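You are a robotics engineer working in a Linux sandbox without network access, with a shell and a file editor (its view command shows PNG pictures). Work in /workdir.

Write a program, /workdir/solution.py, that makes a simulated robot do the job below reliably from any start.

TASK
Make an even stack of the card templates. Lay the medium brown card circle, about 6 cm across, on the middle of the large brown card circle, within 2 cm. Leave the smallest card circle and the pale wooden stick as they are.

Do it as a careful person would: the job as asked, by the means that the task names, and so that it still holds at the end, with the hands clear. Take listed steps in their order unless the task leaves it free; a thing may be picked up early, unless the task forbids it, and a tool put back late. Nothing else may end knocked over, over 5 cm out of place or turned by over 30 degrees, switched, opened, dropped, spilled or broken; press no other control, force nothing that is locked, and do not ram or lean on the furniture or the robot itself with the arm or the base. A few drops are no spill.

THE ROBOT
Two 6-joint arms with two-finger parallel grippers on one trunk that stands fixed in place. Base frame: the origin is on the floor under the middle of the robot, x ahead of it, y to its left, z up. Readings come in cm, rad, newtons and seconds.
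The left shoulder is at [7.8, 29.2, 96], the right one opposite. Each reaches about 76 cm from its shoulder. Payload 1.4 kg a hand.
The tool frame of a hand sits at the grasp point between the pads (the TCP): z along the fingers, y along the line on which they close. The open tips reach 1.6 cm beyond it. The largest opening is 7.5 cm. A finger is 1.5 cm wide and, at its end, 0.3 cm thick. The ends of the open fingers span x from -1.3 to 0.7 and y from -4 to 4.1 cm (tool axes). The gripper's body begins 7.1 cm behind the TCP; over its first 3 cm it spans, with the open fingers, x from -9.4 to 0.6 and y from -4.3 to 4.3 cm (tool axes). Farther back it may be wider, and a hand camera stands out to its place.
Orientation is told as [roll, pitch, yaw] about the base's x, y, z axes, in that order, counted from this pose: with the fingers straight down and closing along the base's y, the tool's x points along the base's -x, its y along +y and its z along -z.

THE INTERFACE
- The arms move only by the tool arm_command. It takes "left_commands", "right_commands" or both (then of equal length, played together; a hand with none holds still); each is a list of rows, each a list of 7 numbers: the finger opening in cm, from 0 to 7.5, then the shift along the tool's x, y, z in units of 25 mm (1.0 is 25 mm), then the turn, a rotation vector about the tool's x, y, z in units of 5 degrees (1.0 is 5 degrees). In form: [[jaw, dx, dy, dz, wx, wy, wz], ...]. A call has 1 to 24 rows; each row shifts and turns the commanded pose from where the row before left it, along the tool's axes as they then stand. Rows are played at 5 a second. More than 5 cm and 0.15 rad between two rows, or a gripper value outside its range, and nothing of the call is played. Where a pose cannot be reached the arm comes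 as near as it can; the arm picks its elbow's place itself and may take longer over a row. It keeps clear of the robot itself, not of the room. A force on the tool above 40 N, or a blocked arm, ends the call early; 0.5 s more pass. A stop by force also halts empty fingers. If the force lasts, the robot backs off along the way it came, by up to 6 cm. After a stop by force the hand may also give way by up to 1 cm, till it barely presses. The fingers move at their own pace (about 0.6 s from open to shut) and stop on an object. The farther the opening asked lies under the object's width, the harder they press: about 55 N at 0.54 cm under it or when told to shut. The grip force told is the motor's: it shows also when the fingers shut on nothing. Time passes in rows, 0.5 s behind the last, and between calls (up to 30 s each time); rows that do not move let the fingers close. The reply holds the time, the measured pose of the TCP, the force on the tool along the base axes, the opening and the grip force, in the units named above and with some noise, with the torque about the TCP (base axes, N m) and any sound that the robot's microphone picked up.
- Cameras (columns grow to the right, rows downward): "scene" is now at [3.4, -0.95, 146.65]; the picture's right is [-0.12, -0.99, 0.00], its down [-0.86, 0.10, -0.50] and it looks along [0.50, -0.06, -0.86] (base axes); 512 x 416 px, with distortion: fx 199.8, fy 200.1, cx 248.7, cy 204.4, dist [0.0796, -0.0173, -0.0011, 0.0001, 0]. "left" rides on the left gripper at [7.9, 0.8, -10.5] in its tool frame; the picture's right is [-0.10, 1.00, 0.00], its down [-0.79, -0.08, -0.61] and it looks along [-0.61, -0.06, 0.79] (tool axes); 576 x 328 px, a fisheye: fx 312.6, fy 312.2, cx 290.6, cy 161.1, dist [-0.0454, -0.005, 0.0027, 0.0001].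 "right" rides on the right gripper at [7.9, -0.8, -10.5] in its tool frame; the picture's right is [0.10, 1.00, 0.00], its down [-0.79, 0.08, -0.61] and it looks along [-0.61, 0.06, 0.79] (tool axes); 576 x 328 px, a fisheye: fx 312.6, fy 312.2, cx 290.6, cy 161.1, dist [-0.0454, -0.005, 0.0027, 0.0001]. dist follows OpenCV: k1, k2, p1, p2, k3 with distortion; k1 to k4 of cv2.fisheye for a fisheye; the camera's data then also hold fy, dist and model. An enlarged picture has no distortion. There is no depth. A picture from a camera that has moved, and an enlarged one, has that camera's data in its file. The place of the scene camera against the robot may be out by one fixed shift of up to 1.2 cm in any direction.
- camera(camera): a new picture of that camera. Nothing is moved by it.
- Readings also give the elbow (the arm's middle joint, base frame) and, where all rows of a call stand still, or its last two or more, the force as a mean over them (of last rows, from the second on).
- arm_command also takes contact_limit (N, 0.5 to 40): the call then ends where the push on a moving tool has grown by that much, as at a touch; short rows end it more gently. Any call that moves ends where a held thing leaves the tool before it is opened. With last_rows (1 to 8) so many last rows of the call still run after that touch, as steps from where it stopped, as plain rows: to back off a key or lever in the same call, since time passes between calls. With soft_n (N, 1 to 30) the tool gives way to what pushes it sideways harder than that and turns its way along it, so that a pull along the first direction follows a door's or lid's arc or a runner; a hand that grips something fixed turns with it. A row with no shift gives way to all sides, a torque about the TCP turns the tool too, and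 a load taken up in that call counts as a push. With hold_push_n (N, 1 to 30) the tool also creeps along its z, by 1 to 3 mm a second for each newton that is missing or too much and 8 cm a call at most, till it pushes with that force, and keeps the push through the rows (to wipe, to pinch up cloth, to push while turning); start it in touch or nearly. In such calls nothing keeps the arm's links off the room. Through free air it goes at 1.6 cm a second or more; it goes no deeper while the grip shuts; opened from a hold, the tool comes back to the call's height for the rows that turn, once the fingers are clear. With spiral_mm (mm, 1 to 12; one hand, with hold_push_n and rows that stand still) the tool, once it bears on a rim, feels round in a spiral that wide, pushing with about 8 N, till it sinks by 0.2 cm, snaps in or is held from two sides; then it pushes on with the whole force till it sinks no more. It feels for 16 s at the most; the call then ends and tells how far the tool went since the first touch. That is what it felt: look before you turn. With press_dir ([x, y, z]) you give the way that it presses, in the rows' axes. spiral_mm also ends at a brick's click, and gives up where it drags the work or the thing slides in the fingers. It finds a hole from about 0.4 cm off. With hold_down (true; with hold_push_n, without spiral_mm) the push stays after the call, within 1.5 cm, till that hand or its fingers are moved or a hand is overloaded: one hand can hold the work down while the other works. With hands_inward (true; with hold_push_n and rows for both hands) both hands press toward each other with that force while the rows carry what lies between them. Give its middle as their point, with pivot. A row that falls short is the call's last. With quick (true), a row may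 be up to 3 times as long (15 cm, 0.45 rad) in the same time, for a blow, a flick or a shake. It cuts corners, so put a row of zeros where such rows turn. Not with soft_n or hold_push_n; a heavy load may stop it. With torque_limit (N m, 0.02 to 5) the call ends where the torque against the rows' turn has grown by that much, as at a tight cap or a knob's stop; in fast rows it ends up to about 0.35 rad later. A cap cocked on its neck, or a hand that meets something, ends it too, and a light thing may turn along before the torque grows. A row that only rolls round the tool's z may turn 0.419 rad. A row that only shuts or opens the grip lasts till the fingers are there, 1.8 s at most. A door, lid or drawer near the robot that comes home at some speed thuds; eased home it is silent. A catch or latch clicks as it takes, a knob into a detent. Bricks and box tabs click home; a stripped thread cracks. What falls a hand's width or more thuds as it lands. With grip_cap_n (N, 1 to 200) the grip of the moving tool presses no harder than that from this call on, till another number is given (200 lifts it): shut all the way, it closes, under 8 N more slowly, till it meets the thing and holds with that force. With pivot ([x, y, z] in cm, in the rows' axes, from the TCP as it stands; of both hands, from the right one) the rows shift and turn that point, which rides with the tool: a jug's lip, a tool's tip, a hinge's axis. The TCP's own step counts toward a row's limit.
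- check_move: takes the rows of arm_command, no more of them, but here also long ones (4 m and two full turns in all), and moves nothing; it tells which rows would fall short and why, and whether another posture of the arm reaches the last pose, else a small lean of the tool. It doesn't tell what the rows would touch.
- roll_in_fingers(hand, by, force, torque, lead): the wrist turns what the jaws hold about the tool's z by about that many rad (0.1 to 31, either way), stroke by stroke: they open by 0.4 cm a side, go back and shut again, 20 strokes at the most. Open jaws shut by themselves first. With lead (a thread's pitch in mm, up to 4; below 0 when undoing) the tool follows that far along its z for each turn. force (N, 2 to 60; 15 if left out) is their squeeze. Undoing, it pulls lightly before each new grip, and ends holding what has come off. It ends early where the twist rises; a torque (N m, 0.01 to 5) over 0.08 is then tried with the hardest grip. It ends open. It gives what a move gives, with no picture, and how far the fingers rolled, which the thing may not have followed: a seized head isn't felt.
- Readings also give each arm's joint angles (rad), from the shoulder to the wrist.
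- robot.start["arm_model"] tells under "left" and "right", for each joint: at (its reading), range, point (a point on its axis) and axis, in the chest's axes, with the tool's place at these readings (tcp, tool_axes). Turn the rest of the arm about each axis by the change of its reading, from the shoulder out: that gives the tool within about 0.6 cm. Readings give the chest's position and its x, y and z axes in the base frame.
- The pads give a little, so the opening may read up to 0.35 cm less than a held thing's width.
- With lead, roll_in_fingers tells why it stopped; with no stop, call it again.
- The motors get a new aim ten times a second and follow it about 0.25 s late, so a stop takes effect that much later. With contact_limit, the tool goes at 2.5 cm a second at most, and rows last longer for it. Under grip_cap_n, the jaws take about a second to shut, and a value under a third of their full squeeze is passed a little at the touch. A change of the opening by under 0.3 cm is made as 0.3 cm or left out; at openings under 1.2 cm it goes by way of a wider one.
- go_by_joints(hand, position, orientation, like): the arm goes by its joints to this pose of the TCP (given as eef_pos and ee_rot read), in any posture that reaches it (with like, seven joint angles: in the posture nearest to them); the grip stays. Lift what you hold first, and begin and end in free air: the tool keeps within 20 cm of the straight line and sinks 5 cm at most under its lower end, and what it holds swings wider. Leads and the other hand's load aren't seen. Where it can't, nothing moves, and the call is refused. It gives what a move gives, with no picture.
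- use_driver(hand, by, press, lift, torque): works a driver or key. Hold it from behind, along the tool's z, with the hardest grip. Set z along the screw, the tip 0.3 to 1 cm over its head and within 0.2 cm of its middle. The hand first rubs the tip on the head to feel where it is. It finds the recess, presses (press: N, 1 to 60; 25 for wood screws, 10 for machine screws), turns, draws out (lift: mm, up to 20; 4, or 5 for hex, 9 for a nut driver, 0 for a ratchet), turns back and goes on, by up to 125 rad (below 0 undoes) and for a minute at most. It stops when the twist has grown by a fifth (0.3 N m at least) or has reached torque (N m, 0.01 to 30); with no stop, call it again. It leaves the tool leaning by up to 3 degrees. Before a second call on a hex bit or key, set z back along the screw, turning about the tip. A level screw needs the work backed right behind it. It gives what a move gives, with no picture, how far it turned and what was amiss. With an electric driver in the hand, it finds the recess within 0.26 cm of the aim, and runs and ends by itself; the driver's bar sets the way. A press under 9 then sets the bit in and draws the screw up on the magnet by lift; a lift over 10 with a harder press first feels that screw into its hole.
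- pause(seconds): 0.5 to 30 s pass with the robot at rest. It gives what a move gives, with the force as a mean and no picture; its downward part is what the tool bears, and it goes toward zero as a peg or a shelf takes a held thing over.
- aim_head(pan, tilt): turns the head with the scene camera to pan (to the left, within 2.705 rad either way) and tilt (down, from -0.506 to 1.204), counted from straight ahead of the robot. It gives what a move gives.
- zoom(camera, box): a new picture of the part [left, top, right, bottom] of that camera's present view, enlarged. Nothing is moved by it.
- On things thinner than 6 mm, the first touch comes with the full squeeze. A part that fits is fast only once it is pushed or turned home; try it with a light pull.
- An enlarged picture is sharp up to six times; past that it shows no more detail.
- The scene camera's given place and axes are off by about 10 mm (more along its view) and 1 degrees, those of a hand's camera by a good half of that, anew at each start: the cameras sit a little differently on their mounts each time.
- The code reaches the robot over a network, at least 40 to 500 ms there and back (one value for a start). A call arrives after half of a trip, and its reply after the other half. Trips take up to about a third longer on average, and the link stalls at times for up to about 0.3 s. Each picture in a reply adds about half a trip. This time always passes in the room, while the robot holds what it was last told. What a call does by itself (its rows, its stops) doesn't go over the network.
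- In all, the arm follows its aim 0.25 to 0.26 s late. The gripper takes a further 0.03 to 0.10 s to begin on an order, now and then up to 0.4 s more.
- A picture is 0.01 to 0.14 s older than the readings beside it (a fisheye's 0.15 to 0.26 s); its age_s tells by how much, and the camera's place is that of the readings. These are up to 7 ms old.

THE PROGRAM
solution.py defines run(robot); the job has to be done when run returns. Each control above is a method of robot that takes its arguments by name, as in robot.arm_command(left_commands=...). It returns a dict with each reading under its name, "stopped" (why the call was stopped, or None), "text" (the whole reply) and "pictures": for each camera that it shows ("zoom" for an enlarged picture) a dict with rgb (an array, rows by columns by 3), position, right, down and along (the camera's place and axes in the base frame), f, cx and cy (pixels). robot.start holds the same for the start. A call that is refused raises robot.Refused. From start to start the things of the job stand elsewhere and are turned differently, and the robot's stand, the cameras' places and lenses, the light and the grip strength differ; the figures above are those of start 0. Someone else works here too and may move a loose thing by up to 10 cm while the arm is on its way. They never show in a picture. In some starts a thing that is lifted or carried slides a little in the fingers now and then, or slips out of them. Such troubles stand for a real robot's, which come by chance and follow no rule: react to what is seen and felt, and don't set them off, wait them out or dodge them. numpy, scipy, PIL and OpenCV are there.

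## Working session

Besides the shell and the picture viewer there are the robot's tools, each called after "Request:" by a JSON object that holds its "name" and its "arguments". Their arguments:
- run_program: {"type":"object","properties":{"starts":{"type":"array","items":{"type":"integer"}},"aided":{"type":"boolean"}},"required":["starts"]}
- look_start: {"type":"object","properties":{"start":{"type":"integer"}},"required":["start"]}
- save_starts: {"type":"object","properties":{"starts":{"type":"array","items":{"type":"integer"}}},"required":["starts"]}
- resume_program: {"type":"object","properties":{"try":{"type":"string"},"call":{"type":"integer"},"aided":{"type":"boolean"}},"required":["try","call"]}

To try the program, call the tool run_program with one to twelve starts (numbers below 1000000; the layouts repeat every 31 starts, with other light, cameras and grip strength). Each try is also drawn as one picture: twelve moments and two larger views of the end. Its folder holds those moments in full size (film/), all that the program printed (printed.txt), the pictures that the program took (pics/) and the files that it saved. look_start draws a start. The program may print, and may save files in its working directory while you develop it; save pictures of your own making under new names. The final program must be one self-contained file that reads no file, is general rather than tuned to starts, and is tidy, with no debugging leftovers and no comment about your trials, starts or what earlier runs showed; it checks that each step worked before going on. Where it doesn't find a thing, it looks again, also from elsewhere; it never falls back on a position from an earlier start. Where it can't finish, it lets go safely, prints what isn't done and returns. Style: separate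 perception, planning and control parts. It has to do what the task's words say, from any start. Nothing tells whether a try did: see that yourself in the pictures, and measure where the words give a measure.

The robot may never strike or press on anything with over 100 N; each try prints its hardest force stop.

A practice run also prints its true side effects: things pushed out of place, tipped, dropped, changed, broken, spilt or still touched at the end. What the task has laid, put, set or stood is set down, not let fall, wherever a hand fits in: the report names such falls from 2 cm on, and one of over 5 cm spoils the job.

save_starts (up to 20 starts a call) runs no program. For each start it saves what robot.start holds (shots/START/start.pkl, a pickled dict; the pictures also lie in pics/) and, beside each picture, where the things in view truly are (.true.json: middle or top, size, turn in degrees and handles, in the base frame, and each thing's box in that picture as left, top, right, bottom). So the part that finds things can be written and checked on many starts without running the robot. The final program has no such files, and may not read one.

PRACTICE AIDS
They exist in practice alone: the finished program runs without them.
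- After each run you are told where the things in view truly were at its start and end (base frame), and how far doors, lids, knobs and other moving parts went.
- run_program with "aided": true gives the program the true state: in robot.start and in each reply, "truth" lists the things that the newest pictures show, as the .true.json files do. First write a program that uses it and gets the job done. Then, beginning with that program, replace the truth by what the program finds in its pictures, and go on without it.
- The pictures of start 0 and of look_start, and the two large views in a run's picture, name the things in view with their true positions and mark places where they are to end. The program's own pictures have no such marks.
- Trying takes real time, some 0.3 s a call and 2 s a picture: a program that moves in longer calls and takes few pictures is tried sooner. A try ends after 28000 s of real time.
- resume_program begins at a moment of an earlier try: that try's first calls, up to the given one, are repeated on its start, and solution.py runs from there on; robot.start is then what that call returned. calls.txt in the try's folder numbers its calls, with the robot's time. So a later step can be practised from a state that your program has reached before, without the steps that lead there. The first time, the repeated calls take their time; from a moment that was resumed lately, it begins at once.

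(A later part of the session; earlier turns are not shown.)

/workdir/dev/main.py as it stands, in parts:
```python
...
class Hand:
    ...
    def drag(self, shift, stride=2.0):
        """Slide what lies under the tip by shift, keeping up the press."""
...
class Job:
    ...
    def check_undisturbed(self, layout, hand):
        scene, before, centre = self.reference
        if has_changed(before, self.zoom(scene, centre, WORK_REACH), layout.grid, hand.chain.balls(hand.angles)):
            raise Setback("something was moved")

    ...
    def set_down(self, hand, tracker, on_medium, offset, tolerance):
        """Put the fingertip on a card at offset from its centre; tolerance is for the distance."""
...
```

```bash
cd /workdir; wc -l dev/main.py; cat dev/mk.sh; cat dev/dbg.py; sed -n 1,330p dev/main.py
```

```text
958 dev/main.py
cat /workdir/dev/main.py /workdir/dev/dbg.py > /workdir/solution.py


# ======================= dev-only wrapper =======================
import pickle as _pk, time as _tm, traceback as _tb, functools as _ft
np.set_printoptions(precision=2, suppress=True, linewidth=170)
_LOG = []
def _log(*a):
    with open('log.txt', 'a') as f: f.write(' '.join(str(x) for x in a) + '\n')
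def _c(z): return f"({z.real:.2f},{z.imag:.2f})"
def _truth(rep):
    out = {}
    for t in rep.get('truth', []) or []:
        if t['name'] in ('medium card circle', 'large card circle'):
            out[t['name'][0]] = t
    return out
class _Proxy:
    def __init__(s, robot):
        s._r = robot; s.start = robot.start; s.Refused = robot.Refused; s.n = 0; s.truth = {}; s.pics = []
    def __getattr__(s, name):
        fn = getattr(s._r, name)
        def call(**kw):
            try: rep = fn(**kw)
            except Exception as e:
                _log('   !!', name, repr(e)[:300]); raise
            s.n += 1
            s.truth.update(_truth(rep))
            line = f"   [{s.n}] {name} t={rep.get('clock')}"
            if name in ('arm_command', 'go_by_joints'):
                side = kw.get('hand') or ('left' if 'left_commands' in kw else 'right')
                M = Rotation.from_euler('xyz', rep[side + '_ee_rot']).as_matrix() @ FINGERS_DOWN
                tip = np.array(rep[side + '_eef_pos']) + M @ TIP
                line += f" {side[0]} n={len(kw.get(side + '_commands', []))} tip={tip} F={rep[side + '_ft_force']} w={rep[side + '_grip_width']}"
                if rep['stopped']: line += ' STOP ' + rep['stopped']
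            if name == 'check_move': line += ' ' + rep['text'][:140]
            if name in ('camera', 'zoom'):
                s.pics.append((s.n, rep['pictures']))
                if 'l' in s.truth and 'm' in s.truth:
                    L, M = (flat(s.truth[k]['centre']) for k in 'lm')
                    line += f" TRUE L={_c(L)} M-L={_c(M - L)} |{abs(M - L):.2f}| mz={s.truth['m']['centre'][2]} lz={s.truth['l']['centre'][2]}"
            _log(line)
            return rep
        return call
def _trace(cls, name, after=None):
    fn = getattr(cls, name)
    @_ft.wraps(fn)
    def w(self, *a, **k):
        txt = ', '.join(_c(x) if isinstance(x, complex) else (f"{x:.2f}" if isinstance(x, float) else (str(x) if isinstance(x, (int, bool)) else getattr(x, 'side', '.'))) for x in a)
        if not after: _log(f"{getattr(self, 'side', '')} {name}({txt})")
        t0 = _tm.process_time()
        r = fn(self, *a, **k)
        if after: _log(after(self, r, a), f"cpu {_tm.process_time() - t0:.1f}")
        return r
    setattr(cls, name, w)
for _n in ('land', 'press', 'drag', 'lift', 'come_near', 'park', 'back_off'): _trace(Hand, _n)
for _n in ('stack', 'cross_rim', 'withdraw', 'slide_to_middle', 'move_large', 'approach', 'set_down'): _trace(Job, _n)
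def _tr(t, r, a):
    _STATE.append(dict(n=_P.n, tracker=copy.copy(t), tip=a[1]))
    return (f"  TRACK L={_c(t.large.centre)} M-L={_c(t.medium.centre - t.large.centre)} |{abs(t.medium.centre - t.large.centre):.2f}| tip-M={_c(flat(a[1]) - t.medium.centre)} |{abs(flat(a[1]) - t.medium.centre):.2f}|"
            f" h={t.height:.2f} tilt={np.degrees(t.tilt)} yaw={np.degrees(t.yaw):.1f} range={t.tip_range:.2f} px={t.tip_pixel} sup={np.array(t.support)}")
_trace(Tracker, 'update', _tr)
_trace(Job, 'survey', lambda j, l, a: f"SURVEY L={_c(l.large.centre)} r={l.large.radius:.2f} M-L={_c(l.medium.centre - l.large.centre)} r={l.medium.radius:.2f}")
def _wrapf(name, show):
    fn = globals()[name]
    def w(*a, **k):
        t0 = _tm.process_time(); r = fn(*a, **k); _log('  ', name, show(r), f"cpu {_tm.process_time() - t0:.1f}"); return r
    globals()[name] = w
_wrapf('plan_route', lambda r: ' '.join(_c(getattr(r, k)) for k in ('via', 'launch', 'landing', 'grip')))
_wrapf('holder_options', lambda r: f"{len(r)} options")
_trace(Hand, 'can_press', lambda h, r, a: f"   can_press {h.side} {[_c(p) for p in a[0]]} z={a[1][:, 2]} x={a[1][:, 0]} -> {r}")
_wrapf('find_outline', lambda r: r and _c(r.centre))
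_wrapf('has_changed', str)
_STATE = []
_real_run = run
_print = print
def print(*a):
    _log('PRINT', *a); _print(*a)
def run(robot):
    global _P
    open('log.txt', 'w').close()
    _P = _Proxy(robot)
    try:
        _real_run(_P)
    except Exception:
        _log(_tb.format_exc()); _print(_tb.format_exc())
    finally:
        st = [dict(n=e['n'], tip=e['tip'], **{k: (v if not isinstance(v, Disc) else (v.centre, v.radius)) for k, v in e['tracker'].__dict__.items() if k not in ('view', 'brightest')},
                   origin=e['tracker'].view.origin, axes=e['tracker'].view.axes) for e in _STATE]
        with open('dbg.pkl', 'wb') as f: _pk.dump(dict(pics=_P.pics, states=st), f)
"""Stack the medium card circle on the middle of the large one.

Card this thin cannot be pinched up, so it is slid with the shut fingertips.
Pressing on its trailing rim lifts its leading rim a little; brought against the
large card at a slant, that rim rides up. The other hand then holds the large
card still while the medium one is slid to its middle.

Lengths are in cm, forces in N, angles in rad. A place on the work surface is a
complex number x + iy in the base frame, and a direction is one of length 1.
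"""
import copy
import itertools
from dataclasses import dataclass

import cv2
import numpy as np
from scipy.ndimage import gaussian_filter, map_coordinates, minimum_filter
from scipy.optimize import least_squares
from scipy.spatial.transform import Rotation

MEDIUM_RADIUS = 3.0         # roughly, from the task; the pictures give the real sizes
BENCH_HEIGHT = 75.3         # roughly; the hand cameras and touch give the real height
CENTRED = 1.2               # the task allows 2 cm
TIP = np.array([0.2, 0.0, 1.6])     # end of the shut fingers, in the tool frame
UP = np.array([0.0, 0.0, 1.0])


class Setback(Exception):
    """A step did not work: let go, look again and start from what is there."""


class HeldUp(Setback):
    """An arm did not get where it was sent."""


def xyz(place, height=0.0):
    place = np.asarray(place)
    return np.stack([place.real, place.imag, np.full(place.shape, float(height))], axis=-1)


def flat(point):
    return complex(point[0], point[1])


def towards(vector):
    return vector / max(abs(vector), 1e-9)


def turn(degrees):
    return np.exp(1j * np.radians(degrees))


def rotation(vector):
    return cv2.Rodrigues(np.asarray(vector, float))[0]


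# ---------------------------------------------------------------- perception

WARM = 0.3                  # log(red / blue) of card and of wood lies above this


@dataclass(frozen=True)
class Disc:
    centre: complex
    radius: float

    def at(self, centre):
        return Disc(complex(centre), self.radius)

    def overlap(self, other):
        """How far the two rims reach into each other; negative for a gap."""
        return self.radius + other.radius - abs(self.centre - other.centre)


class Grid:
    """A square of evenly spaced places on the work surface."""

    def __init__(self, centre, half, cell):
        steps = np.arange(-round(half / cell), round(half / cell) + 1) * cell
        self.cell = cell
        self.places = centre + steps[None, :] + 1j * steps[:, None]

    def lookup(self, image, places):
        index = (np.asarray(places) - self.places[0, 0]) / self.cell
        return map_coordinates(image, [index.imag, index.real], order=1)

    def peak(self, image, around, reach):
        image = np.where(abs(self.places - around) <= reach, image, -np.inf)
        best = np.unravel_index(image.argmax(), image.shape)
        return image[best], self.places[best]


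class View:
    """A picture, its camera, and the height at which the cards lie in it."""

    def __init__(self, picture, height=BENCH_HEIGHT):
        smooth = cv2.GaussianBlur(picture["rgb"].astype(np.float32), (0, 0), 0.7)
        red, green, blue = np.log(smooth + 4).transpose(2, 0, 1)
        self.warmth = red - blue
        self.tint = green - (red + blue) / 2
        self.light = (red + green + blue) / 3
        self.edges = card_edges(self.warmth, self.light, 1.2)
        self.height = height
        self.origin = np.array(picture["position"], float)
        self.axes = np.array([picture[axis] for axis in ("right", "down", "along")], float)
        self.lens = np.array([[picture["f"], 0, picture["cx"]],
                              [0, picture.get("fy", picture["f"]), picture["cy"]], [0, 0, 1.0]])
        self.distortion = np.array(picture.get("dist", np.zeros(5)), float)
        self.model = cv2.fisheye if picture.get("model") == "fisheye" else cv2

    def turned(self, vector, pivot, height):
        """The same picture with its camera turned about pivot."""
        view, matrix = copy.copy(self), rotation(vector)
        view.origin = pivot + matrix @ (self.origin - pivot)
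        view.axes = self.axes @ matrix.T
        view.height = height
        return view

    def pixels(self, points):
        local = (np.reshape(points, (-1, 3)) - self.origin) @ self.axes.T
        pixels = self.model.projectPoints(local[None], np.zeros(3), np.zeros(3),
                                          self.lens, self.distortion)[0].reshape(-1, 2)
        pixels[local[:, 2] < 1] = -1e3
        return pixels.reshape(np.shape(points)[:-1] + (2,))

    def ray(self, pixel):
        ideal = self.model.undistortPoints(np.array([[pixel]], float), self.lens, self.distortion)
        ray = np.append(ideal, 1.0) @ self.axes
        return ray / np.linalg.norm(ray)

    def surface_pixels(self, places):
        return self.pixels(xyz(places, self.height))

    def from_above(self, grid):
        """Warmth, tint and light at the grid's places; NaN outside the picture."""
        pixels = self.surface_pixels(grid.places)
        return [sample(channel, pixels) for channel in (self.warmth, self.tint, self.light)]


def sample(channel, pixels):
    return cv2.remap(np.ascontiguousarray(channel), pixels.astype(np.float32), None, cv2.INTER_LINEAR,
                     borderMode=cv2.BORDER_CONSTANT, borderValue=np.nan)


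def card_edges(warmth, light, blur):
    """A field that points out of a card along its rim: to colder colours or, on wood, to lighter ones."""
    def gradient(channel):
        return blur * (gaussian_filter(channel, blur, order=(0, 1)) + 1j * gaussian_filter(channel, blur, order=(1, 0)))

    on_wood = minimum_filter(np.nan_to_num(warmth), round(6 * blur) + 1) > WARM
    return np.nan_to_num(2 * on_wood * gradient(light) - gradient(warmth))


def ring_match(field, cell, radius, width, order=1):
    """How well the field's phase is order times the outward direction of a ring about each place."""
    offsets = Grid(0, radius + 2.5 * width, cell).places
    ring = np.exp(-((abs(offsets) - radius) / width) ** 2)
    ring = ring / ring.sum() * np.exp(1j * order * np.angle(offsets))
    return cv2.filter2D(field.real, -1, ring.real) + cv2.filter2D(field.imag, -1, ring.imag)


def spot_disc(view, around, reach, radii, beside=None):
    """Roughly, the card of one of these radii that stands out most; beside is one of the same stock."""
    grid = Grid(around, reach + 1.3 * max(radii), min(radii) / 24)
    warmth, tint, light = view.from_above(grid)
    edges = card_edges(warmth, light, 1.2)
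    edges /= abs(edges) + 0.1
    likeness = 1.0
    if beside:
        inside = abs(grid.places - beside.centre) < beside.radius + 0.3
        edges[inside] = 0
        unlike = np.hypot(warmth - np.nanmedian(warmth[inside]), 3 * (tint - np.nanmedian(tint[inside])))
        likeness = cv2.blur((unlike < 0.15).astype(float), (28, 28))
    found = [(*grid.peak(likeness * ring_match(edges, grid.cell, radius, 0.05 * radius), around, reach), radius)
             for radius in radii]
    _, centre, radius = max(found, key=lambda entry: entry[0])
    return Disc(centre, radius)


SPOKES = turn(np.arange(0, 360, 3))


def rim_pixels(view, disc, window):
    """Where the card ends near the disc's rim: the spokes that show it, the pixels, the normals.

    Distances along the normals count in mm on the card, or in pixels where those are coarser."""
    rim, along, outward = (view.surface_pixels(disc.centre + (disc.radius + step) * SPOKES) for step in (0, 0.1j, 0.1))
    along = (along - rim) / (np.linalg.norm(along - rim, axis=1, keepdims=True) + 1e-9)
    normals = np.c_[-along[:, 1], along[:, 0]]
    unit = np.clip(((outward - rim) * normals).sum(axis=1, keepdims=True), 1, 4)
    lines = rim[:, None] + (unit * normals)[:, None] * np.arange(-window, window + 0.05, 0.125)[:, None]
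    edges = np.stack([sample(view.edges.real, lines), sample(view.edges.imag, lines)], axis=-1)
    strength = np.nan_to_num((edges * normals[:, None]).sum(axis=-1))
    pixels = lines[np.arange(len(SPOKES)), strength.argmax(axis=1)]
    sides = np.stack([pixels - 4 * normals, pixels + 4 * normals])
    warmth, light = sample(view.warmth, sides), sample(view.light, sides)
    shown = (strength.max(axis=1) > 0.06) & (warmth[0] > WARM) & (light[0] - light[1] < 0.5)
    return SPOKES[shown], pixels[shown], (normals / unit)[shown]


def fit_rims(model, values, spreads):
    """Fit the values of model, which maps them to (view, discs), to the rims in the picture.

    Returns the values and, for each disc, the share of its rim that agrees with them."""
    prior = values = np.array(values, float)
    for window, tolerance in ((12, 4.0), (8, 2.0), (4, 0.8), (3, 0.6)):
        view, discs = model(values)
        rims = [rim_pixels(view, disc, window) for disc in discs]

        def misses(trial):
            view, discs = model(trial)
            return [((view.surface_pixels(disc.centre + disc.radius * spokes) - pixels) * normals).sum(1)
                    if len(spokes) else np.zeros(0)
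                    for disc, (spokes, pixels, normals) in zip(discs, rims)]

        def residuals(trial):
            return np.concatenate([*misses(trial), tolerance * (trial - prior) / spreads])

        values = least_squares(residuals, values, loss="cauchy", f_scale=tolerance, x_scale=spreads).x
    return values, [np.sum(abs(miss) < 1.2) / len(SPOKES) for miss in misses(values)]


def measure_disc(view, rough):
    """The disc's exact place and size, or None if its rim does not show."""
    def model(values):
        return view, [Disc(flat(values), values[2])]

    values, (support,) = fit_rims(model, [rough.centre.real, rough.centre.imag, rough.radius], np.ones(3))
    return model(values)[1][0] if support > 0.35 else None


def find_outline(view, large, expected, reach):
    """The medium card on the large one, from the thin shadow along its rim, or None."""
    grid = Grid(expected.centre, reach + expected.radius + 0.5, 0.05)
    warmth, _, light = view.from_above(grid)
    on_large = (abs(grid.places - large.centre) < large.radius) & (warmth > WARM)
    on_large = cv2.erode(on_large.astype(np.uint8), np.ones((11, 11))) > 0
    if not on_large.any():
        return None
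    xx, xy, yy = (gaussian_filter(np.nan_to_num(light), 1.6, order=order)
                  for order in ((0, 2), (1, 1), (2, 0)))
    line = xx - yy + 2j * xy        # across a dark line: its phase is twice the normal's angle
    line = on_large * line / (abs(line) + 3 * np.median(abs(line[on_large])) + 1e-9)
    score, centre = grid.peak(ring_match(line, grid.cell, expected.radius, 0.07, order=2), expected.centre, reach)
    return expected.at(centre) if score > 0.1 else None


def find_fingertip(light, guess):
    """The pixel of the shut fingers' apex; they rise dark from the picture's lower edge."""
    column, row = np.round(guess).astype(int)
    half = 35
    patch = np.exp(light[row - half:row + 2 * half, column - half:column + half])
    finger, ground = np.median(patch[-10:, half - 12:half + 12]), np.median(patch[:10])
    _, labels = cv2.connectedComponents((patch < finger + 0.3 * (ground - finger)).astype(np.uint8))
    label = np.bincount(labels[-1], labels[-1] > 0).argmax()
    rows, columns = np.nonzero(labels == label)
    if label == 0 or rows.min() == 0:
        return None
    return np.array([column - half + columns[rows <= rows.min() + 1].mean(), row - half + rows.min()])


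class Layout:
    """The two cards and how much room there is around them, from one view from afar."""

    def __init__(self, view, large, medium):
        self.large, self.medium = large, medium
        self.grid = Grid((large.centre + medium.centre) / 2, 24, 0.15)
        warmth, tint, light = view.from_above(self.grid)
        beyond = np.minimum(*(abs(self.grid.places - disc.centre) - disc.radius for disc in (large, medium)))
        border = (beyond > 0.4) & (beyond < 1.2)
        warmth, tint, light = (channel - np.nanmedian(channel[border]) for channel in (warmth, tint, light))
        solid = (warmth > 0.3) | (light < -1.1) | np.isnan(light)
        cloth = np.hypot(warmth, 2 * tint) > 0.3
        self.solid_distance, self.cloth_distance = (
            self._distance(mask & (beyond > 0.3)) for mask in (solid, cloth))

    def _distance(self, mask):
        mask = cv2.morphologyEx(mask.astype(np.uint8), cv2.MORPH_OPEN, np.ones((3, 3)))
        return cv2.distanceTransform(1 - mask, cv2.DIST_L2, cv2.DIST_MASK_PRECISE) * self.grid.cell

    def room(self, places):
        """Distances to the nearest solid thing and to the nearest sheet of cloth."""
        return self.grid.lookup(self.solid_distance, places), self.grid.lookup(self.cloth_distance, places)


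def find_large(view, around, reach):
    return measure_disc(view, spot_disc(view, around, reach, MEDIUM_RADIUS * np.arange(1.8, 3.7, 0.1)))


def find_medium_beside(view, large):
    sizes = MEDIUM_RADIUS * np.array([0.92, 1.0, 1.08])
    medium = measure_disc(view, spot_disc(view, large.centre, 28, sizes, beside=large))
    return medium if medium and abs(medium.radius / MEDIUM_RADIUS - 1) < 0.17 else None


def has_changed(before, after, grid, balls):
    """Whether a brown or wooden thing came or went, where the arm (as balls) hides neither view."""
    difference = abs(np.nan_to_num(before.from_above(grid)[0] - after.from_above(grid)[0]))
    rays = xyz(grid.places, after.height) - after.origin
    rays /= np.linalg.norm(rays, axis=-1, keepdims=True)
    for ball in balls:
        difference[np.linalg.norm(np.cross(rays, ball[:3] - after.origin), axis=-1) < ball[3] + 3] = 0
    changed = cv2.erode((difference > 0.35).astype(np.uint8), np.ones((4, 4)))
    return changed.sum() * grid.cell ** 2 > 1.0


class Tracker:
    """Follows the cards in one hand's pictures, measured from that hand's own fingertip.

    The arm's readings are some degrees off, so each picture is levelled by the cards' rims."""

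    def __init__(self, cards, picture):
        self.brightest = View(picture).light        # only the fingers stay dark in all pictures
        self.large, self.medium, self.height = cards.large, cards.medium, BENCH_HEIGHT
        self.bearing = towards(cards.large.centre - cards.medium.centre)
        self.tilt, self.yaw = np.zeros(2), 0.0
        self.tip_range = self.view = None
        self.reach = 6.0

    def update(self, picture, tip, touching, follow_medium):
        rim_shows = follow_medium and self.medium.overlap(self.large) < 3.6
        expected = self.medium
        shown = self._level(self._anchored(View(picture, self.height), tip), tip, rim_shows)
        if follow_medium and not rim_shows:
            expected = expected if touching else self.medium
            self.medium = find_outline(self.view, self.large, expected, 1.0) or expected
        if touching:
            self._rescale(tip)
        if shown and self.bearing:
            self._align(tip)
```

```bash
cd /workdir; sed -n 330,660p dev/main.py
```

```text
            self._align(tip)
        self.reach = 2.5

    def _anchored(self, view, tip):
        """Move the camera so that the fingertip in the picture is where the arm reads it."""
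        self.brightest = np.maximum(self.brightest, view.light)
        nominal = view.pixels(tip)
        seen = self.tip_pixel = find_fingertip(self.brightest, nominal)
        if self.tip_range is None:
            self.tip_range = np.linalg.norm(tip - view.origin)
        view.origin = tip - self.tip_range * view.ray(nominal if seen is None else seen)
        return view

    def _level(self, view, tip, follow_medium):
        """Level the view and place the cards; tells whether both were measured."""
        rough = view.turned([*self.tilt, self.yaw], tip, self.height)
        discs = [self.large, self.medium] if follow_medium else [self.large]
        spotted = [spot_disc(rough, disc.centre, self.reach, disc.radius * np.array([0.94, 1.0, 1.06]))
                   for disc in discs]

        def model(values):
            moved = [disc.at(flat(pair)) for disc, pair in zip(discs, values[3:].reshape(-1, 2))]
            return view.turned([*values[:2], self.yaw], tip, values[2]), moved

        def fit(guesses):
            centres = xyz([disc.centre for disc in guesses])[:, :2].ravel()
            return fit_rims(model, [*self.tilt, self.height, *centres], np.r_[0.05, 0.05, 1, [2] * len(centres)])

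        values, support = max(fit(discs), fit(spotted), key=lambda result: sum(result[1]))
        if support[-1] < 0.25:
            raise Setback("the hand's camera does not show the card where it should be")
        self.tilt, self.height = values[:2], values[2]
        self.view, found = model(values)
        drift = found[-1].centre - discs[-1].centre
        self.large = found[0] if support[0] > 0.15 else self.large.at(self.large.centre + drift)
        self.medium = self.medium.at(self.medium.centre + drift)
        self.support = support
        return follow_medium and support[0] > 0.15

    def _rescale(self, tip):
        """The tip is on the cards: slide the camera along its ray to the tip until that shows."""
        ray = (tip - self.view.origin) / self.tip_range
        extra = (self.height - tip[2]) / ray[2]
        if abs(extra) > 2.0:
            raise Setback("the fingertip is not on the surface")
        self.tip_range += extra
        self.height = self.view.height = tip[2]
        self.view.origin = self.view.origin - extra * ray
        self.large, self.medium = (disc.at(disc.centre - extra * flat(ray)) for disc in (self.large, self.medium))

    def _align(self, tip):
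        """Turn about the vertical so that the cards bear on each other as they did from afar."""
        correction = self.bearing / towards(self.large.centre - self.medium.centre)
        self.yaw += np.angle(correction)
        self.large, self.medium = (disc.at(flat(tip) + (disc.centre - flat(tip)) * correction)
                                   for disc in (self.large, self.medium))
        self.bearing = None


# ------------------------------------------------------------------ planning

# Balls (x, y, z, radius) that cover a hand, in the tool frame.
HAND_BALLS = np.array(
    [(0, 0, 1, 0.7), (-1.2, 0, -1.5, 1.6), (-2, 0, -3.8, 2.4), (-6.3, 0, -4.3, 2.4),
     (4, 0, -11, 1.5), (8.3, 0, -11.8, 2.4)]
    + [(x, y, -6.7, 2.0) for x in (-7.8, -4.4, -1) for y in (-3.2, 0, 3.2)]
    + [(-4.4, 0, z, 3.1) for z in (-10, -13, -16)])
STANDOFF = 12.0             # a hand comes and goes along its fingers from this far back


class Chain:
    """Kinematics of one arm."""

    def __init__(self, start, side):
        model = start["arm_model"][side]
        chest, axes = np.array(start["chest position"]), np.array(start["chest axes"])
        ranges = np.array(model["range"])
        self.moving = ranges[:, 1] > ranges[:, 0]
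        self.low, self.high = ranges[self.moving].T
        self.home = np.array(model["at"])[self.moving]
        self.points = np.array(model["point"])[self.moving] @ axes + chest
        self.axes = np.array(model["axis"])[self.moving] @ axes
        self.tcp = np.array(model["tcp"]) @ axes + chest
        self.tool = Rotation.from_matrix((np.array(model["tool_axes"]) @ axes).T).as_matrix()
        self.base = flat(self.points[0])

    def forward(self, angles):
        """The TCP, the tool's axes (as columns), and each joint's point and axis."""
        matrix, shift, points, axes = np.eye(3), np.zeros(3), [], []
        for point, axis, angle in zip(self.points, self.axes, angles - self.home):
            points.append(matrix @ point + shift)
            axes.append(matrix @ axis)
            matrix = matrix @ rotation(axis / np.linalg.norm(axis) * angle)
            shift = points[-1] - matrix @ point
        return matrix @ self.tcp + shift, matrix @ self.tool, np.array(points), np.array(axes)

    def jacobian(self, angles):
        """The fingertip's shift and turn for each joint."""
        tcp, tool, points, axes = self.forward(angles)
        return np.vstack([np.cross(axes, tcp + tool @ TIP - points).T, axes.T])

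    def solve(self, tip, tool):
        """Joint angles that put the fingertip there, or None."""
        angles, weights = self.home, np.repeat([1.0, 20.0], 3)
        for _ in range(40):
            tcp, now, _, _ = self.forward(angles)
            error = weights * np.r_[tip - tcp - now @ TIP, cv2.Rodrigues(tool @ now.T)[0].ravel()]
            if np.linalg.norm(error) < 0.01:
                return angles
            jacobian = weights[:, None] * self.jacobian(angles)
            step = np.linalg.solve(jacobian.T @ jacobian + 0.5 * np.eye(6), jacobian.T @ error)
            angles = np.clip(angles + step * min(1, 0.4 / abs(step).max()), self.low, self.high)
        return None

    def at_ease(self, angles):
        """No joint is near its end and the elbow is well bent."""
        return (angles is not None and angles[2] > 0.95
                and np.minimum(angles - self.low, self.high - angles).min() > 0.12)

    def balls(self, angles):
        """Balls (x, y, z, radius) that cover the arm."""
        tcp, tool, (_, shoulder, elbow, wrist, knuckle, _), axes = self.forward(angles)
        links = [(shoulder, elbow, 6.0), (elbow, wrist, 4.2), (wrist, knuckle, 3.5),
                 (knuckle - 2 * axes[4], knuckle + 2 * axes[4], 3.3)]
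        return np.vstack([np.c_[HAND_BALLS[:, :3] @ tool.T + tcp, HAND_BALLS[:, 3]]]
                         + [np.linspace([*a, radius], [*b, radius], 7) for a, b, radius in links])


def clearance(first, second):
    between = np.linalg.norm(first[:, None, :3] - second[None, :, :3], axis=2)
    return (between - first[:, None, 3] - second[None, :, 3]).min()


def tool_axes(lean, camera_side):
    """Fingers down, their tips ahead by lean per unit of height, the camera on the given side."""
    z = xyz(lean, -1.0) / np.hypot(abs(lean), 1)
    x = xyz(camera_side, (camera_side.conjugate() * lean).real)
    x /= np.linalg.norm(x)
    return np.column_stack([x, np.cross(z, x), z])


def slope(degrees):
    return np.tan(np.radians(degrees))


def stays_high(tool):
    """Whether the hand's body and camera pass over low things while the fingertip is down."""
    body = HAND_BALLS[3:]
    return ((body[:, :3] - TIP) @ tool[2] - body[:, 3]).min() > 1.5


def slider_options(chain, places, heading):
    """(Places, tool axes) for sliding, best first: leaning back from the goal, the camera looking across."""
    options, outward = [], towards(places[0] - chain.base)
    sides = sorted((heading * turn(60), heading * turn(-60)), key=lambda side: abs(side + outward))
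    for camera_side, back in itertools.product((*sides, -outward), (30, 18, 6)):
        tools = (tool_axes(heading * slope(back) + outward * slope(tilt), camera_side) for tilt in range(12, 50, 3))
        tools = (tool for tool in tools if stays_high(tool)
                 and all(chain.at_ease(chain.solve(xyz(place, BENCH_HEIGHT + 2), tool)) for place in places))
        options += [(places, tool) for tool in itertools.islice(tools, 1)]
    return options


def holder_options(chain, large, medium, other_arm):
    """([Spot], tool axes) for holding, best first: about in line with the slide, clear of the other arm."""
    options, heading = [], towards(large.centre - medium.centre)
    for end, offset in itertools.product((1, -1), range(-60, 61, 20)):
        away = end * heading * turn(offset)
        spot = large.centre + away * (large.radius - 2.0)
        if end < 0 and abs(medium.centre - large.centre) > 2.5:
            continue
        for lean, roll in itertools.product((4, 11, 18, 26), (-105, -85, -45, 0, 45, 85, 105)):
            tool = tool_axes(-away * slope(lean), towards(chain.base - spot) * turn(roll))
            postures = [chain.solve(xyz(spot, BENCH_HEIGHT) - back * tool[:, 2], tool) for back in (0, STANDOFF)]
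            if stays_high(tool) and all(chain.at_ease(angles) for angles in postures):
                room = min(clearance(chain.balls(angles), other_arm) for angles in postures)
                if room > 1.5:
                    options.append((0.7 * lean + 0.012 * offset ** 2 - 10 * min(room, 4.0), [spot], tool))
    return [option[1:] for option in sorted(options, key=lambda option: option[0])]


@dataclass(frozen=True)
class Route:
    """Places of the medium card's centre, counted from the large card's centre."""
    via: complex
    launch: complex         # just short of the rim
    landing: complex        # just over the rim
    grip: complex           # the fingertip, counted from the medium card's centre


def plan_route(layout):
    """The way over the large card's rim that is most slanted and keeps clearest of other things."""
    large, medium = layout.large, layout.medium
    touch = large.radius + medium.radius
    start = medium.centre - large.centre

    def cost(begin, end, grip, keep_off=0.0):
        begin, end = np.broadcast_arrays(np.atleast_1d(begin), end)
        centres = np.linspace(begin, end, 20)
        solid, cloth = layout.room(large.centre + centres)
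        finger = np.minimum(*layout.room(large.centre + centres + grip))
        intrusions = ((30, medium.radius + 0.5 - solid), (1.5, medium.radius - cloth),
                      (100, 1.5 - finger), (100, keep_off - abs(centres)))
        density = 0.2 + sum(weight * np.maximum(depth, 0) ** 2 for weight, depth in intrusions)
        return density.mean(axis=0) * abs(end - begin)

    options = []
    for side in turn(np.arange(0, 360, 4)):
        launch, grip = side * (touch + 0.5), side * (medium.radius - 0.6)
        vias = Grid((start + launch) / 2, 0.75 * abs(start - launch) + 1, 0.1 * abs(start - launch) + 0.1).places
        vias = vias.ravel()
        approach = cost(start, vias, grip, touch + 0.4) + cost(vias, launch, grip, touch + 0.4)
        for slant in (-55, -40, -25, 0, 25, 40, 55):
            stroke = launch - side * turn(slant) * np.arange(0, 6, 0.05)
            landing = stroke[np.argmax(abs(stroke) < touch - 0.9)]
            total = approach.min() + cost(launch, landing, grip) + cost(landing, 0, grip) + 0.2 * (55 - abs(slant))
            options.append((total[0], Route(vias[approach.argmin()], launch, landing, grip)))
    total, route = min(options, key=lambda option: option[0])
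    if total > 120:
        raise Setback("there is no free way between the cards")
    return route


# ------------------------------------------------------------------- control

STIFFNESS = np.array([80, 80, 80, 10, 10, 10]) * 100.0      # of the joints, N cm / rad
JOINT_FRICTION = np.array([40, 90, 70, 6, 5, 4])            # N cm
CARD_FRICTION = 0.35
FINGERS_DOWN = np.diag([-1.0, 1.0, -1.0])                   # the tool's axes at orientation zero
LIGHT_PRESS, HOLDING_PRESS, CROSSING_PRESSES = 3.0, 6.0, (10.0, 12.0, 13.0)


class Hand:
    """One arm used as a single finger. Its joints are springs, so it presses by aiming past."""

    def __init__(self, robot, side):
        self.robot, self.side = robot, side
        self.chain = Chain(robot.start, side)
        self.readings = robot.start
        self.command = self.pose
        self.tool = FINGERS_DOWN
        self.force = 0.0
        self.low = False

    @property
    def pose(self):
        matrix = Rotation.from_euler("xyz", self.readings[f"{self.side}_ee_rot"]).as_matrix()
        return np.array(self.readings[f"{self.side}_eef_pos"]), matrix @ FINGERS_DOWN

    @property
    def tip(self):
        tcp, tool = self.pose
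        return tcp + tool @ TIP

    @property
    def place(self):
        return flat(self.tip)

    @property
    def angles(self):
        return np.array(self.readings[f"{self.side}_joint angles"])[self.chain.moving]

    def picture(self):
        return self.robot.camera(camera=self.side)["pictures"][self.side]

    def _check(self, reply):
        self.readings = reply
        if reply["stopped"] or "out of reach" in reply["text"]:
            self.command, self.force = self.pose, 0.0
            raise HeldUp(f"the {self.side} arm was held up: {reply['stopped'] or 'out of reach'}")

    def _rows(self, poses):
        """The rows that take the command through these poses, fingers shut."""
        return [[0.0, *(axes.T @ (tcp - before) / 2.5).tolist(),
                 *(Rotation.from_matrix(axes.T @ tool).as_rotvec(degrees=True) / 5).tolist()]
                for (before, axes), (tcp, tool) in zip([self.command, *poses], poses)]

    def _move(self, tcp, tool, step, rest=0):
        """Move the command straight to this pose, by at most step in a row."""
        now, axes = self.command
        twist = Rotation.from_matrix(axes.T @ tool).as_rotvec()
        count = max(1, int(np.ceil(max(np.linalg.norm(tcp - now) / step, np.linalg.norm(twist) / 0.1))))
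        rows = self._rows([(now + share * (tcp - now), axes @ rotation(share * twist))
                           for share in np.arange(1, count + 1) / count]) + [[0.0] * 7] * rest
        self.command = tcp, tool
        for first in range(0, len(rows), 24):
            self._check(self.robot.arm_command(**{f"{self.side}_commands": rows[first:first + 24]}))

    def _sprung(self, angles, force, motion):
        """The command that keeps the joints at these angles, exerting force while moving along motion."""
        jacobian = self.chain.jacobian(angles)
        rates = np.linalg.solve(jacobian, np.r_[motion, 0, 0, 0])
        torques = jacobian[:3].T @ force + JOINT_FRICTION * np.tanh(rates / 0.008)
        return self.chain.forward(angles + torques / STIFFNESS)[:2]

    def _aim(self, tip, force=np.zeros(3), motion=np.zeros(3), step=0.5, rest=0):
        angles = self.chain.solve(tip, self.tool)
        if angles is None:
            raise Setback(f"the {self.side} hand cannot reach that far")
        self._move(*self._sprung(angles, force, motion), step, rest)

    def can_press(self, places, tool, force, margin):
        """Whether the arm can come down and press at these places in turn without meeting the robot."""
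        tips = [xyz(places[0], BENCH_HEIGHT) - STANDOFF * tool[:, 2]]
        tips += [xyz(place - margin * towards(place), BENCH_HEIGHT - margin / 2) for place in places]
        standoff, *postures = (self.chain.solve(tip, tool) for tip in tips)
        if standoff is None or any(angles is None for angles in postures):
            return False
        poses = [self.chain.forward(angles)[:2] for angles in np.linspace(self.angles, standoff, 5)[1:]]
        poses += [self._sprung(angles, -load * UP, np.zeros(3)) for angles in postures for load in (0, force)]
        return "fall short" not in self.robot.check_move(**{f"{self.side}_commands": self._rows(poses)})["text"]

    def shut(self):
        self._move(*self.command, step=1.0, rest=4)

    def travel(self, tip, tool):
        """A long move through free air."""
        tcp = tip - tool @ TIP
        orientation = Rotation.from_matrix(tool @ FINGERS_DOWN).as_euler("xyz")
        try:
            reply = self.robot.go_by_joints(hand=self.side, position=tcp.tolist(), orientation=orientation.tolist())
        except self.robot.Refused as refusal:
            raise HeldUp(f"the {self.side} arm cannot get there: {refusal}") from None
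        self.command, self.tool = (tcp, tool), tool
        self._check(reply)

    def come_near(self, place, tool):
        self.travel(xyz(place, BENCH_HEIGHT) - STANDOFF * tool[:, 2], tool)
        self.low = True

    def hover(self, place, height, trim=0j):
```

```bash
cd /workdir; sed -n 660,1000p dev/main.py
```

```text
    def hover(self, place, height, trim=0j):
        """Come down to this height over the place."""
        self._aim(xyz(place + trim, height), motion=xyz(place - self.place, -1.0), step=1.5, rest=1)

    def land(self, place, height, force):
        """Set the tip down on the surface, which is expected at about this height."""
        trim = 0j
        for above in (2.0, 1.4, 1.0, 0.6, 0.2):
            before = self.tip[2]
            self.hover(place, height + above, trim)
            if above < 1.2 and self.tip[2] > height + above + 0.3 and abs(self.tip[2] - before) < 0.08:
                break
            trim += 0.4 * (place - self.place)
        for _ in range(6):
            before = self.tip[2]
            self._aim(xyz(place + trim / 2, before), -force * UP, -0.5 * UP, rest=1)
            if before - self.tip[2] < 0.15:
                self.force = force
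                return
        raise Setback(f"the {self.side} fingertip found no surface")

    def press(self, force):
        self._aim(self.tip, -force * UP)
        self.force = force

    def drag(self, shift, stride=2.0):
        """Slide what lies under the tip by shift, keeping up the press."""
        goal, heading, trim = self.place + shift, towards(shift), 0j
        for _ in range(int(abs(shift) / stride) + 6):
            left = goal - self.place
            if abs(left) < 0.2 or (left / heading).real < 0.05:
                return
            direction = xyz(towards(left))
            waypoint = self.place + towards(left) * min(abs(left), stride)
            self._aim(xyz(waypoint + trim, self.tip[2]), self.force * (CARD_FRICTION * direction - UP),
                      direction, step=0.4)
            trim += 0.7 * (waypoint - self.place)
            if abs(trim) > 4.0:
                raise Setback(f"the {self.side} fingertip is stuck")

    def lift(self, by=1.5):
        """Take the sideways load off first, or the card would follow."""
        tip = self.tip
        if self.force:
            self._aim(tip, -UP, step=1.0)
            self.force = 0.0
        self._aim(tip + by * UP, motion=UP, step=1.0)

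    def back_off(self):
        """Let go and draw back from the surface, whatever happened before."""
        if not self.low:
            return
        try:
            self.lift(2.0)
        except Setback as setback:
            print(setback)
        for _ in range(4):
            missing = BENCH_HEIGHT + 10 - self.tip[2]
            if missing < 1:
                break
            tcp, tool = self.command
            try:
                self._move(tcp - min(missing, 10) * self.pose[1][:, 2], tool, step=2.0)
            except Setback as setback:
                print(setback)
        self.low = False

    def park(self, swing=0.0):
        """Wait beside the work, out of the head camera's way."""
        outward = turn(np.sign(self.chain.base.imag) * (5 + swing))
        self.travel(xyz(self.chain.base + 21 * outward, BENCH_HEIGHT + 23), tool_axes(0j, -outward))


# ------------------------------------------------------------------- the job

WORK_AREA, WORK_REACH = 42 + 0j, 30.0       # what both hands can reach
ROUNDS = 9


class Job:
    def __init__(self, robot):
        self.robot = robot
        self.left, self.right = Hand(robot, "left"), Hand(robot, "right")
        self.medium_radius = MEDIUM_RADIUS
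        self.large_home = None
        self.crossings = 0
        self.margin = 1.5
        self.reference = None

    def run(self):
        """Returns what is left undone, or None."""
        for rounds_left in range(ROUNDS, -1, -1):
            try:
                layout = self.survey()
                miss = abs(layout.medium.centre - layout.large.centre)
                strayed = self.strayed(layout.large)
                if miss < (CENTRED if rounds_left else 1.8) and not (strayed and rounds_left):
                    print(f"The medium card lies {miss:.1f} cm from the middle of the large one.")
                    return None
                undone = f"the medium card is {miss:.1f} cm from the middle of the large one"
                if rounds_left and strayed and (miss < CENTRED or abs(strayed) > 2.5):
                    self.move_large(layout, -strayed)
                elif rounds_left:
                    self.stack(layout)
            except Setback as setback:
                undone = str(setback)
                print(f"Setback: {setback}.")
                if isinstance(setback, HeldUp):
                    self.margin += 1.0
            finally:
                for hand in sorted((self.left, self.right), key=lambda hand: -hand.force):
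                    hand.back_off()
        return undone

    def strayed(self, large):
        """How far this work has pushed the large card, if that is worth undoing."""
        if self.large_home is None or abs(large.centre - self.large_home) > 5.0:
            self.large_home = large.centre
        shift = large.centre - self.large_home
        return shift if abs(shift) > 1.2 else 0

    # Looking from afar

    def zoom(self, scene, centre, half):
        """An enlarged head camera view of the square about centre."""
        corners = scene.surface_pixels(centre + half * np.array([1, -1, 1j, -1j]))
        rows, columns = scene.light.shape
        box = np.clip([corners.min(axis=0), corners.max(axis=0)], 0, [columns, rows])
        return View(self.robot.zoom(camera="scene", box=box.astype(int).ravel().tolist())["pictures"]["zoom"])

    def survey(self):
        """Park the arms and find both cards, from other angles too if need be."""
        for swing, pan in ((0, 0.0), (25, 0.4), (25, -0.4)):
            for hand in (self.left, self.right):
                hand.park(swing)
                hand.shut()
            self.robot.aim_head(pan=pan, tilt=1.05)
            scene = View(self.robot.camera(camera="scene")["pictures"]["scene"])
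            wide = self.zoom(scene, WORK_AREA * np.exp(0.5j * pan), WORK_REACH)
            large = find_large(wide, WORK_AREA, WORK_REACH)
            if not large:
                continue
            medium = find_medium_beside(wide, large)
            if medium:
                self.medium_radius = medium.radius
            else:
                close = self.zoom(scene, large.centre, large.radius + 2)
                medium = find_outline(close, large, Disc(large.centre, self.medium_radius), large.radius)
            if medium:
                self.reference = scene, wide, WORK_AREA * np.exp(0.5j * pan)
                return Layout(wide, large, medium)
        raise Setback("the two cards are not both to be seen")

    def check_undisturbed(self, layout, hand):
        scene, before, centre = self.reference
        if has_changed(before, self.zoom(scene, centre, WORK_REACH), layout.grid, hand.chain.balls(hand.angles)):
            raise Setback("something was moved")

    # Working with a fingertip

    def choose(self, hand, options, force, complaint):
        """The first (places, tool axes) that the hand can press at, with room to spare if possible."""
        for margin in (self.margin, 0.5):
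            for places, tool in options:
                if hand.can_press(places, tool, force, margin):
                    return places, tool
        raise Setback(complaint)

    @staticmethod
    def look(hand, tracker, on_medium):
        tracker.update(hand.picture(), hand.tip, hand.force > 0, on_medium)
        return tracker.medium if on_medium else tracker.large

    def approach(self, hand, tool, cards, on_medium, offset):
        """Hover over one of the cards, at offset from its centre; returns the hand's tracker."""
        tracker = Tracker(cards, hand.picture())
        hand.come_near((cards.medium if on_medium else cards.large).centre + offset, tool)
        hand.hover(self.look(hand, tracker, on_medium).centre + offset, tracker.height + 3.0)
        self.look(hand, tracker, on_medium)
        return tracker

    def set_down(self, hand, tracker, on_medium, offset, tolerance):
        """Put the fingertip on a card at offset from its centre; tolerance is for the distance."""
        card, trim = tracker.medium if on_medium else tracker.large, 0j
        for attempt in range(5):
            hand.land(card.centre + offset + trim, tracker.height, LIGHT_PRESS)
            card = self.look(hand, tracker, on_medium)
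            reached = hand.place - card.centre
            if abs(abs(reached) - abs(offset)) < tolerance * (1 + 0.2 * attempt) and abs(reached - offset) < 3 * tolerance:
                return
            if attempt:
                trim += 0.6 * (offset - reached)
            hand.lift()
        raise Setback("the fingertip does not land where it should")

    def slide(self, hand, tracker, goal, tolerance, stride=2.0, longest=5.0):
        """Slide the medium card until its centre is at goal, counted from the large card's centre."""
        for _ in range(int(abs(tracker.large.centre + goal - tracker.medium.centre) / longest) + 3):
            shift = tracker.large.centre + goal - tracker.medium.centre
            if abs(shift) < tolerance:
                return
            self.advance(hand, tracker, shift * min(1, longest / abs(shift)), stride)
        if abs(tracker.large.centre + goal - tracker.medium.centre) > 2 * tolerance:
            raise Setback("the medium card does not follow")

    def advance(self, hand, tracker, shift, stride=2.0):
        """Drag the medium card by shift and look at the result."""
        grip = hand.place - tracker.medium.centre
        hand.drag(shift, stride)
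        tracker.medium = tracker.medium.at(hand.place - grip)
        medium = self.look(hand, tracker, True)
        if abs(hand.place - medium.centre) > medium.radius:
            raise Setback("the fingertip has slipped off the medium card")

    def stack(self, layout):
        large, medium = layout.large, layout.medium
        slider, holder = ((self.left, self.right) if medium.centre.imag > large.centre.imag
                          else (self.right, self.left))
        route = plan_route(layout) if medium.overlap(large) < 0.4 else None
        grip = route.grip if route else towards(medium.centre - large.centre) * (medium.radius - 1.2)
        stops = [medium.centre - large.centre, *([route.via, route.launch] if route else []), 0]
        options = slider_options(slider.chain, [large.centre + stop + grip for stop in stops],
                                 -towards(route.landing if route else grip))
        _, tool = self.choose(slider, options, CROSSING_PRESSES[-1], "the medium card is out of reach")
        tracker = self.approach(slider, tool, layout, True, grip)
        self.check_undisturbed(layout, slider)
        self.set_down(slider, tracker, True, grip, 0.25 if route else 0.5)
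        if route:
            self.cross_rim(slider, tracker, route)
        self.slide_to_middle(slider, holder, tracker)

    def cross_rim(self, slider, tracker, route):
        """Bring the medium card's leading rim over the large card, which is free to give way."""
        self.slide(slider, tracker, route.via, 0.5)
        self.slide(slider, tracker, route.launch, 0.3)
        grip = (slider.place - tracker.medium.centre) / route.grip
        if abs(np.angle(grip)) > 0.5 or abs(abs(grip) - 1) > 0.12:
            slider.lift()
            self.set_down(slider, tracker, True, route.grip, 0.25)
            self.slide(slider, tracker, route.launch, 0.4)
        slider.press(CROSSING_PRESSES[min(self.crossings, len(CROSSING_PRESSES) - 1)])
        self.crossings += 1
        for _ in range(3):
            self.advance(slider, tracker, tracker.large.centre + route.landing - tracker.medium.centre, 1.5)
            overlap = tracker.medium.overlap(tracker.large)
            if overlap > 0.4:
                slider.press(LIGHT_PRESS)
                return
            if abs(overlap) < 0.12:
                break
        slider.press(LIGHT_PRESS)
        self.withdraw(slider, tracker, "the medium card pushed the large one instead of riding up")

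    def withdraw(self, slider, tracker, reason):
        side = towards(tracker.medium.centre - tracker.large.centre)
        slider.drag(side * (tracker.medium.overlap(tracker.large) + 1.0))
        raise Setback(reason)

    def slide_to_middle(self, slider, holder, tracker):
        """Hold the large card with the other hand and slide the medium one across it."""
        def overlap_by(depth):
            missing = depth - tracker.medium.overlap(tracker.large)
            if missing > 0.3:
                self.advance(slider, tracker, towards(tracker.large.centre - tracker.medium.centre) * missing)
            return missing > 0.3

        if overlap_by(2.0) and tracker.medium.overlap(tracker.large) < 1.0:
            self.withdraw(slider, tracker, "the cards caught on each other")
        way = tracker.large.centre - tracker.medium.centre
        ending = slider.chain.solve(slider.tip + xyz(way), slider.tool)
        sweep = np.vstack([slider.chain.balls(angles) for angles in (slider.angles, ending) if angles is not None])
        options = holder_options(holder.chain, tracker.large, tracker.medium, sweep)
        (spot,), tool = self.choose(holder, options, HOLDING_PRESS, "there is no room to hold the large card")
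        offset = spot - tracker.large.centre
        self.set_down(holder, self.approach(holder, tool, tracker, False, offset), False, offset, 0.7)
        holder.press(HOLDING_PRESS)
        self.advance(slider, tracker, 0)
        if overlap_by(4.3) and not find_outline(tracker.view, tracker.large, tracker.medium, 1.0):
            self.withdraw(slider, tracker, "the medium card does not show on top of the large one")
        self.slide(slider, tracker, 0, 0.35, stride=1.3, longest=3.5)

    def move_large(self, layout, shift):
        """Drag the large card back by its free part, on the side away from the medium one."""
        large, medium = layout.large, layout.medium
        hand = self.right if large.centre.imag < 10 else self.left
        inward = towards(hand.chain.base - large.centre)
        side = max((inward * turn(angle) for angle in (0, -50, 50)),
                   key=lambda side: min(abs(large.centre + 5.5 * side - medium.centre), 5.0))
        offset = side * (large.radius + medium.radius) / 2
        tracker = self.approach(hand, tool_axes(-inward * slope(10), inward * turn(-75)), layout, False, offset)
        self.set_down(hand, tracker, False, offset, 0.7)
        hand.drag(shift)


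def run(robot):
    job = Job(robot)
    undone = job.run()
    if undone:
        print(f"Not done: the medium card is not stacked on the large one; {undone}.")
```

```bash
cd /workdir; cp dev/main.py dev/main_v3.py; python - <<'EOF'
import re
p='dev/main.py'; s=open(p).read()
s=s.replace("        seen = self.tip_pixel = find_fingertip(self.brightest, nominal)\n","        seen = find_fingertip(self.brightest, nominal)\n")
s=s.replace("        self.support = support\n","")
s=s.replace('''        self.large_home = None
        self.crossings = 0
''','''        self.touched_at = None      # where the large card lay when a fingertip came down
        self.pushed = 0j
        self.crossings = 0
''')
s=s.replace('''        if self.large_home is None or abs(large.centre - self.large_home) > 5.0:
            self.large_home = large.centre
        shift = large.centre - self.large_home
        return shift if abs(shift) > 1.2 else 0
''','''        if self.touched_at is not None and abs(large.centre - self.touched_at) < 5.0:
            self.pushed += large.centre - self.touched_at
        self.touched_at = None
        return self.pushed if abs(self.pushed) > 1.2 else 0
''')
s=s.replace('''        self.check_undisturbed(layout, slider)
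        self.set_down(slider''','''        self.check_undisturbed(layout, slider)
        self.touched_at = large.centre
        self.set_down(slider''')
s=s.replace('''        self.set_down(hand, tracker, False, offset, 0.7)
        hand.drag(shift)
''','''        self.check_undisturbed(layout, hand)
        self.touched_at = large.centre
        self.set_down(hand, tracker, False, offset, 0.7)
        hand.drag(shift)
''')
open(p,'w').write(s)

p='dev/dbg.py'; s=open(p).read()
s=s.replace("def _tr(t, r, a):\n","""_LAST = dict(px=None, sup=[])
_ff, _fr = find_fingertip, fit_rims
def find_fingertip(*a):
    _LAST['px'] = _ff(*a); return _LAST['px']
def fit_rims(*a):
    r = _fr(*a); _LAST['sup'].append(r[1]); return r
def _tr(t, r, a):
    t.tip_pixel = _LAST['px']; t.support = max(_LAST['sup'][-2:], key=sum)
""")
open(p,'w').write(s)
EOF
cat dev/lg.sh; grep -n "tip_pixel\|support" dev/t14.py dev/pv.py; bash dev/mk.sh; python -c "import solution"; awk 'length>120{print FILENAME": "FNR": "length}' dev/main.py
```

```text
for d in "$@"; do echo == $d; grep -v 'arm_command\|go_by_joints\|aim_head\| park(\|back_off' /workdir/runs/$d/log.txt | sed 's/ t=None//; s/ cpu .*//; s/ px=\[[^]]*\]//; s/ mz=.*//' | sed -z 's/\n  TRACK/ TR/g'; done
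dev/t14.py:12:        follow=len(s['support'])==2 or side=='left'
dev/t14.py:23:        out.setdefault(side,[]).append((e,t.large.centre-L,np.degrees(t.tilt),t.support,touching,t.tip_range))
dev/t14.py:24:        if verbose: print(s['n'],side,f"e={e:.2f} dL={t.large.centre-L:.2f} tip-M={m.flat(tip)-t.medium.centre:.2f} h={t.height:.2f} rg={t.tip_range:.2f}",np.degrees(t.tilt),np.array(t.support))
dev/pv.py:15:        if s['tip_pixel'] is not None: cv2.circle(im,tuple(int(x) for x in s['tip_pixel']),2,(0,0,255),-1)
dev/main.py: 848: 123
```

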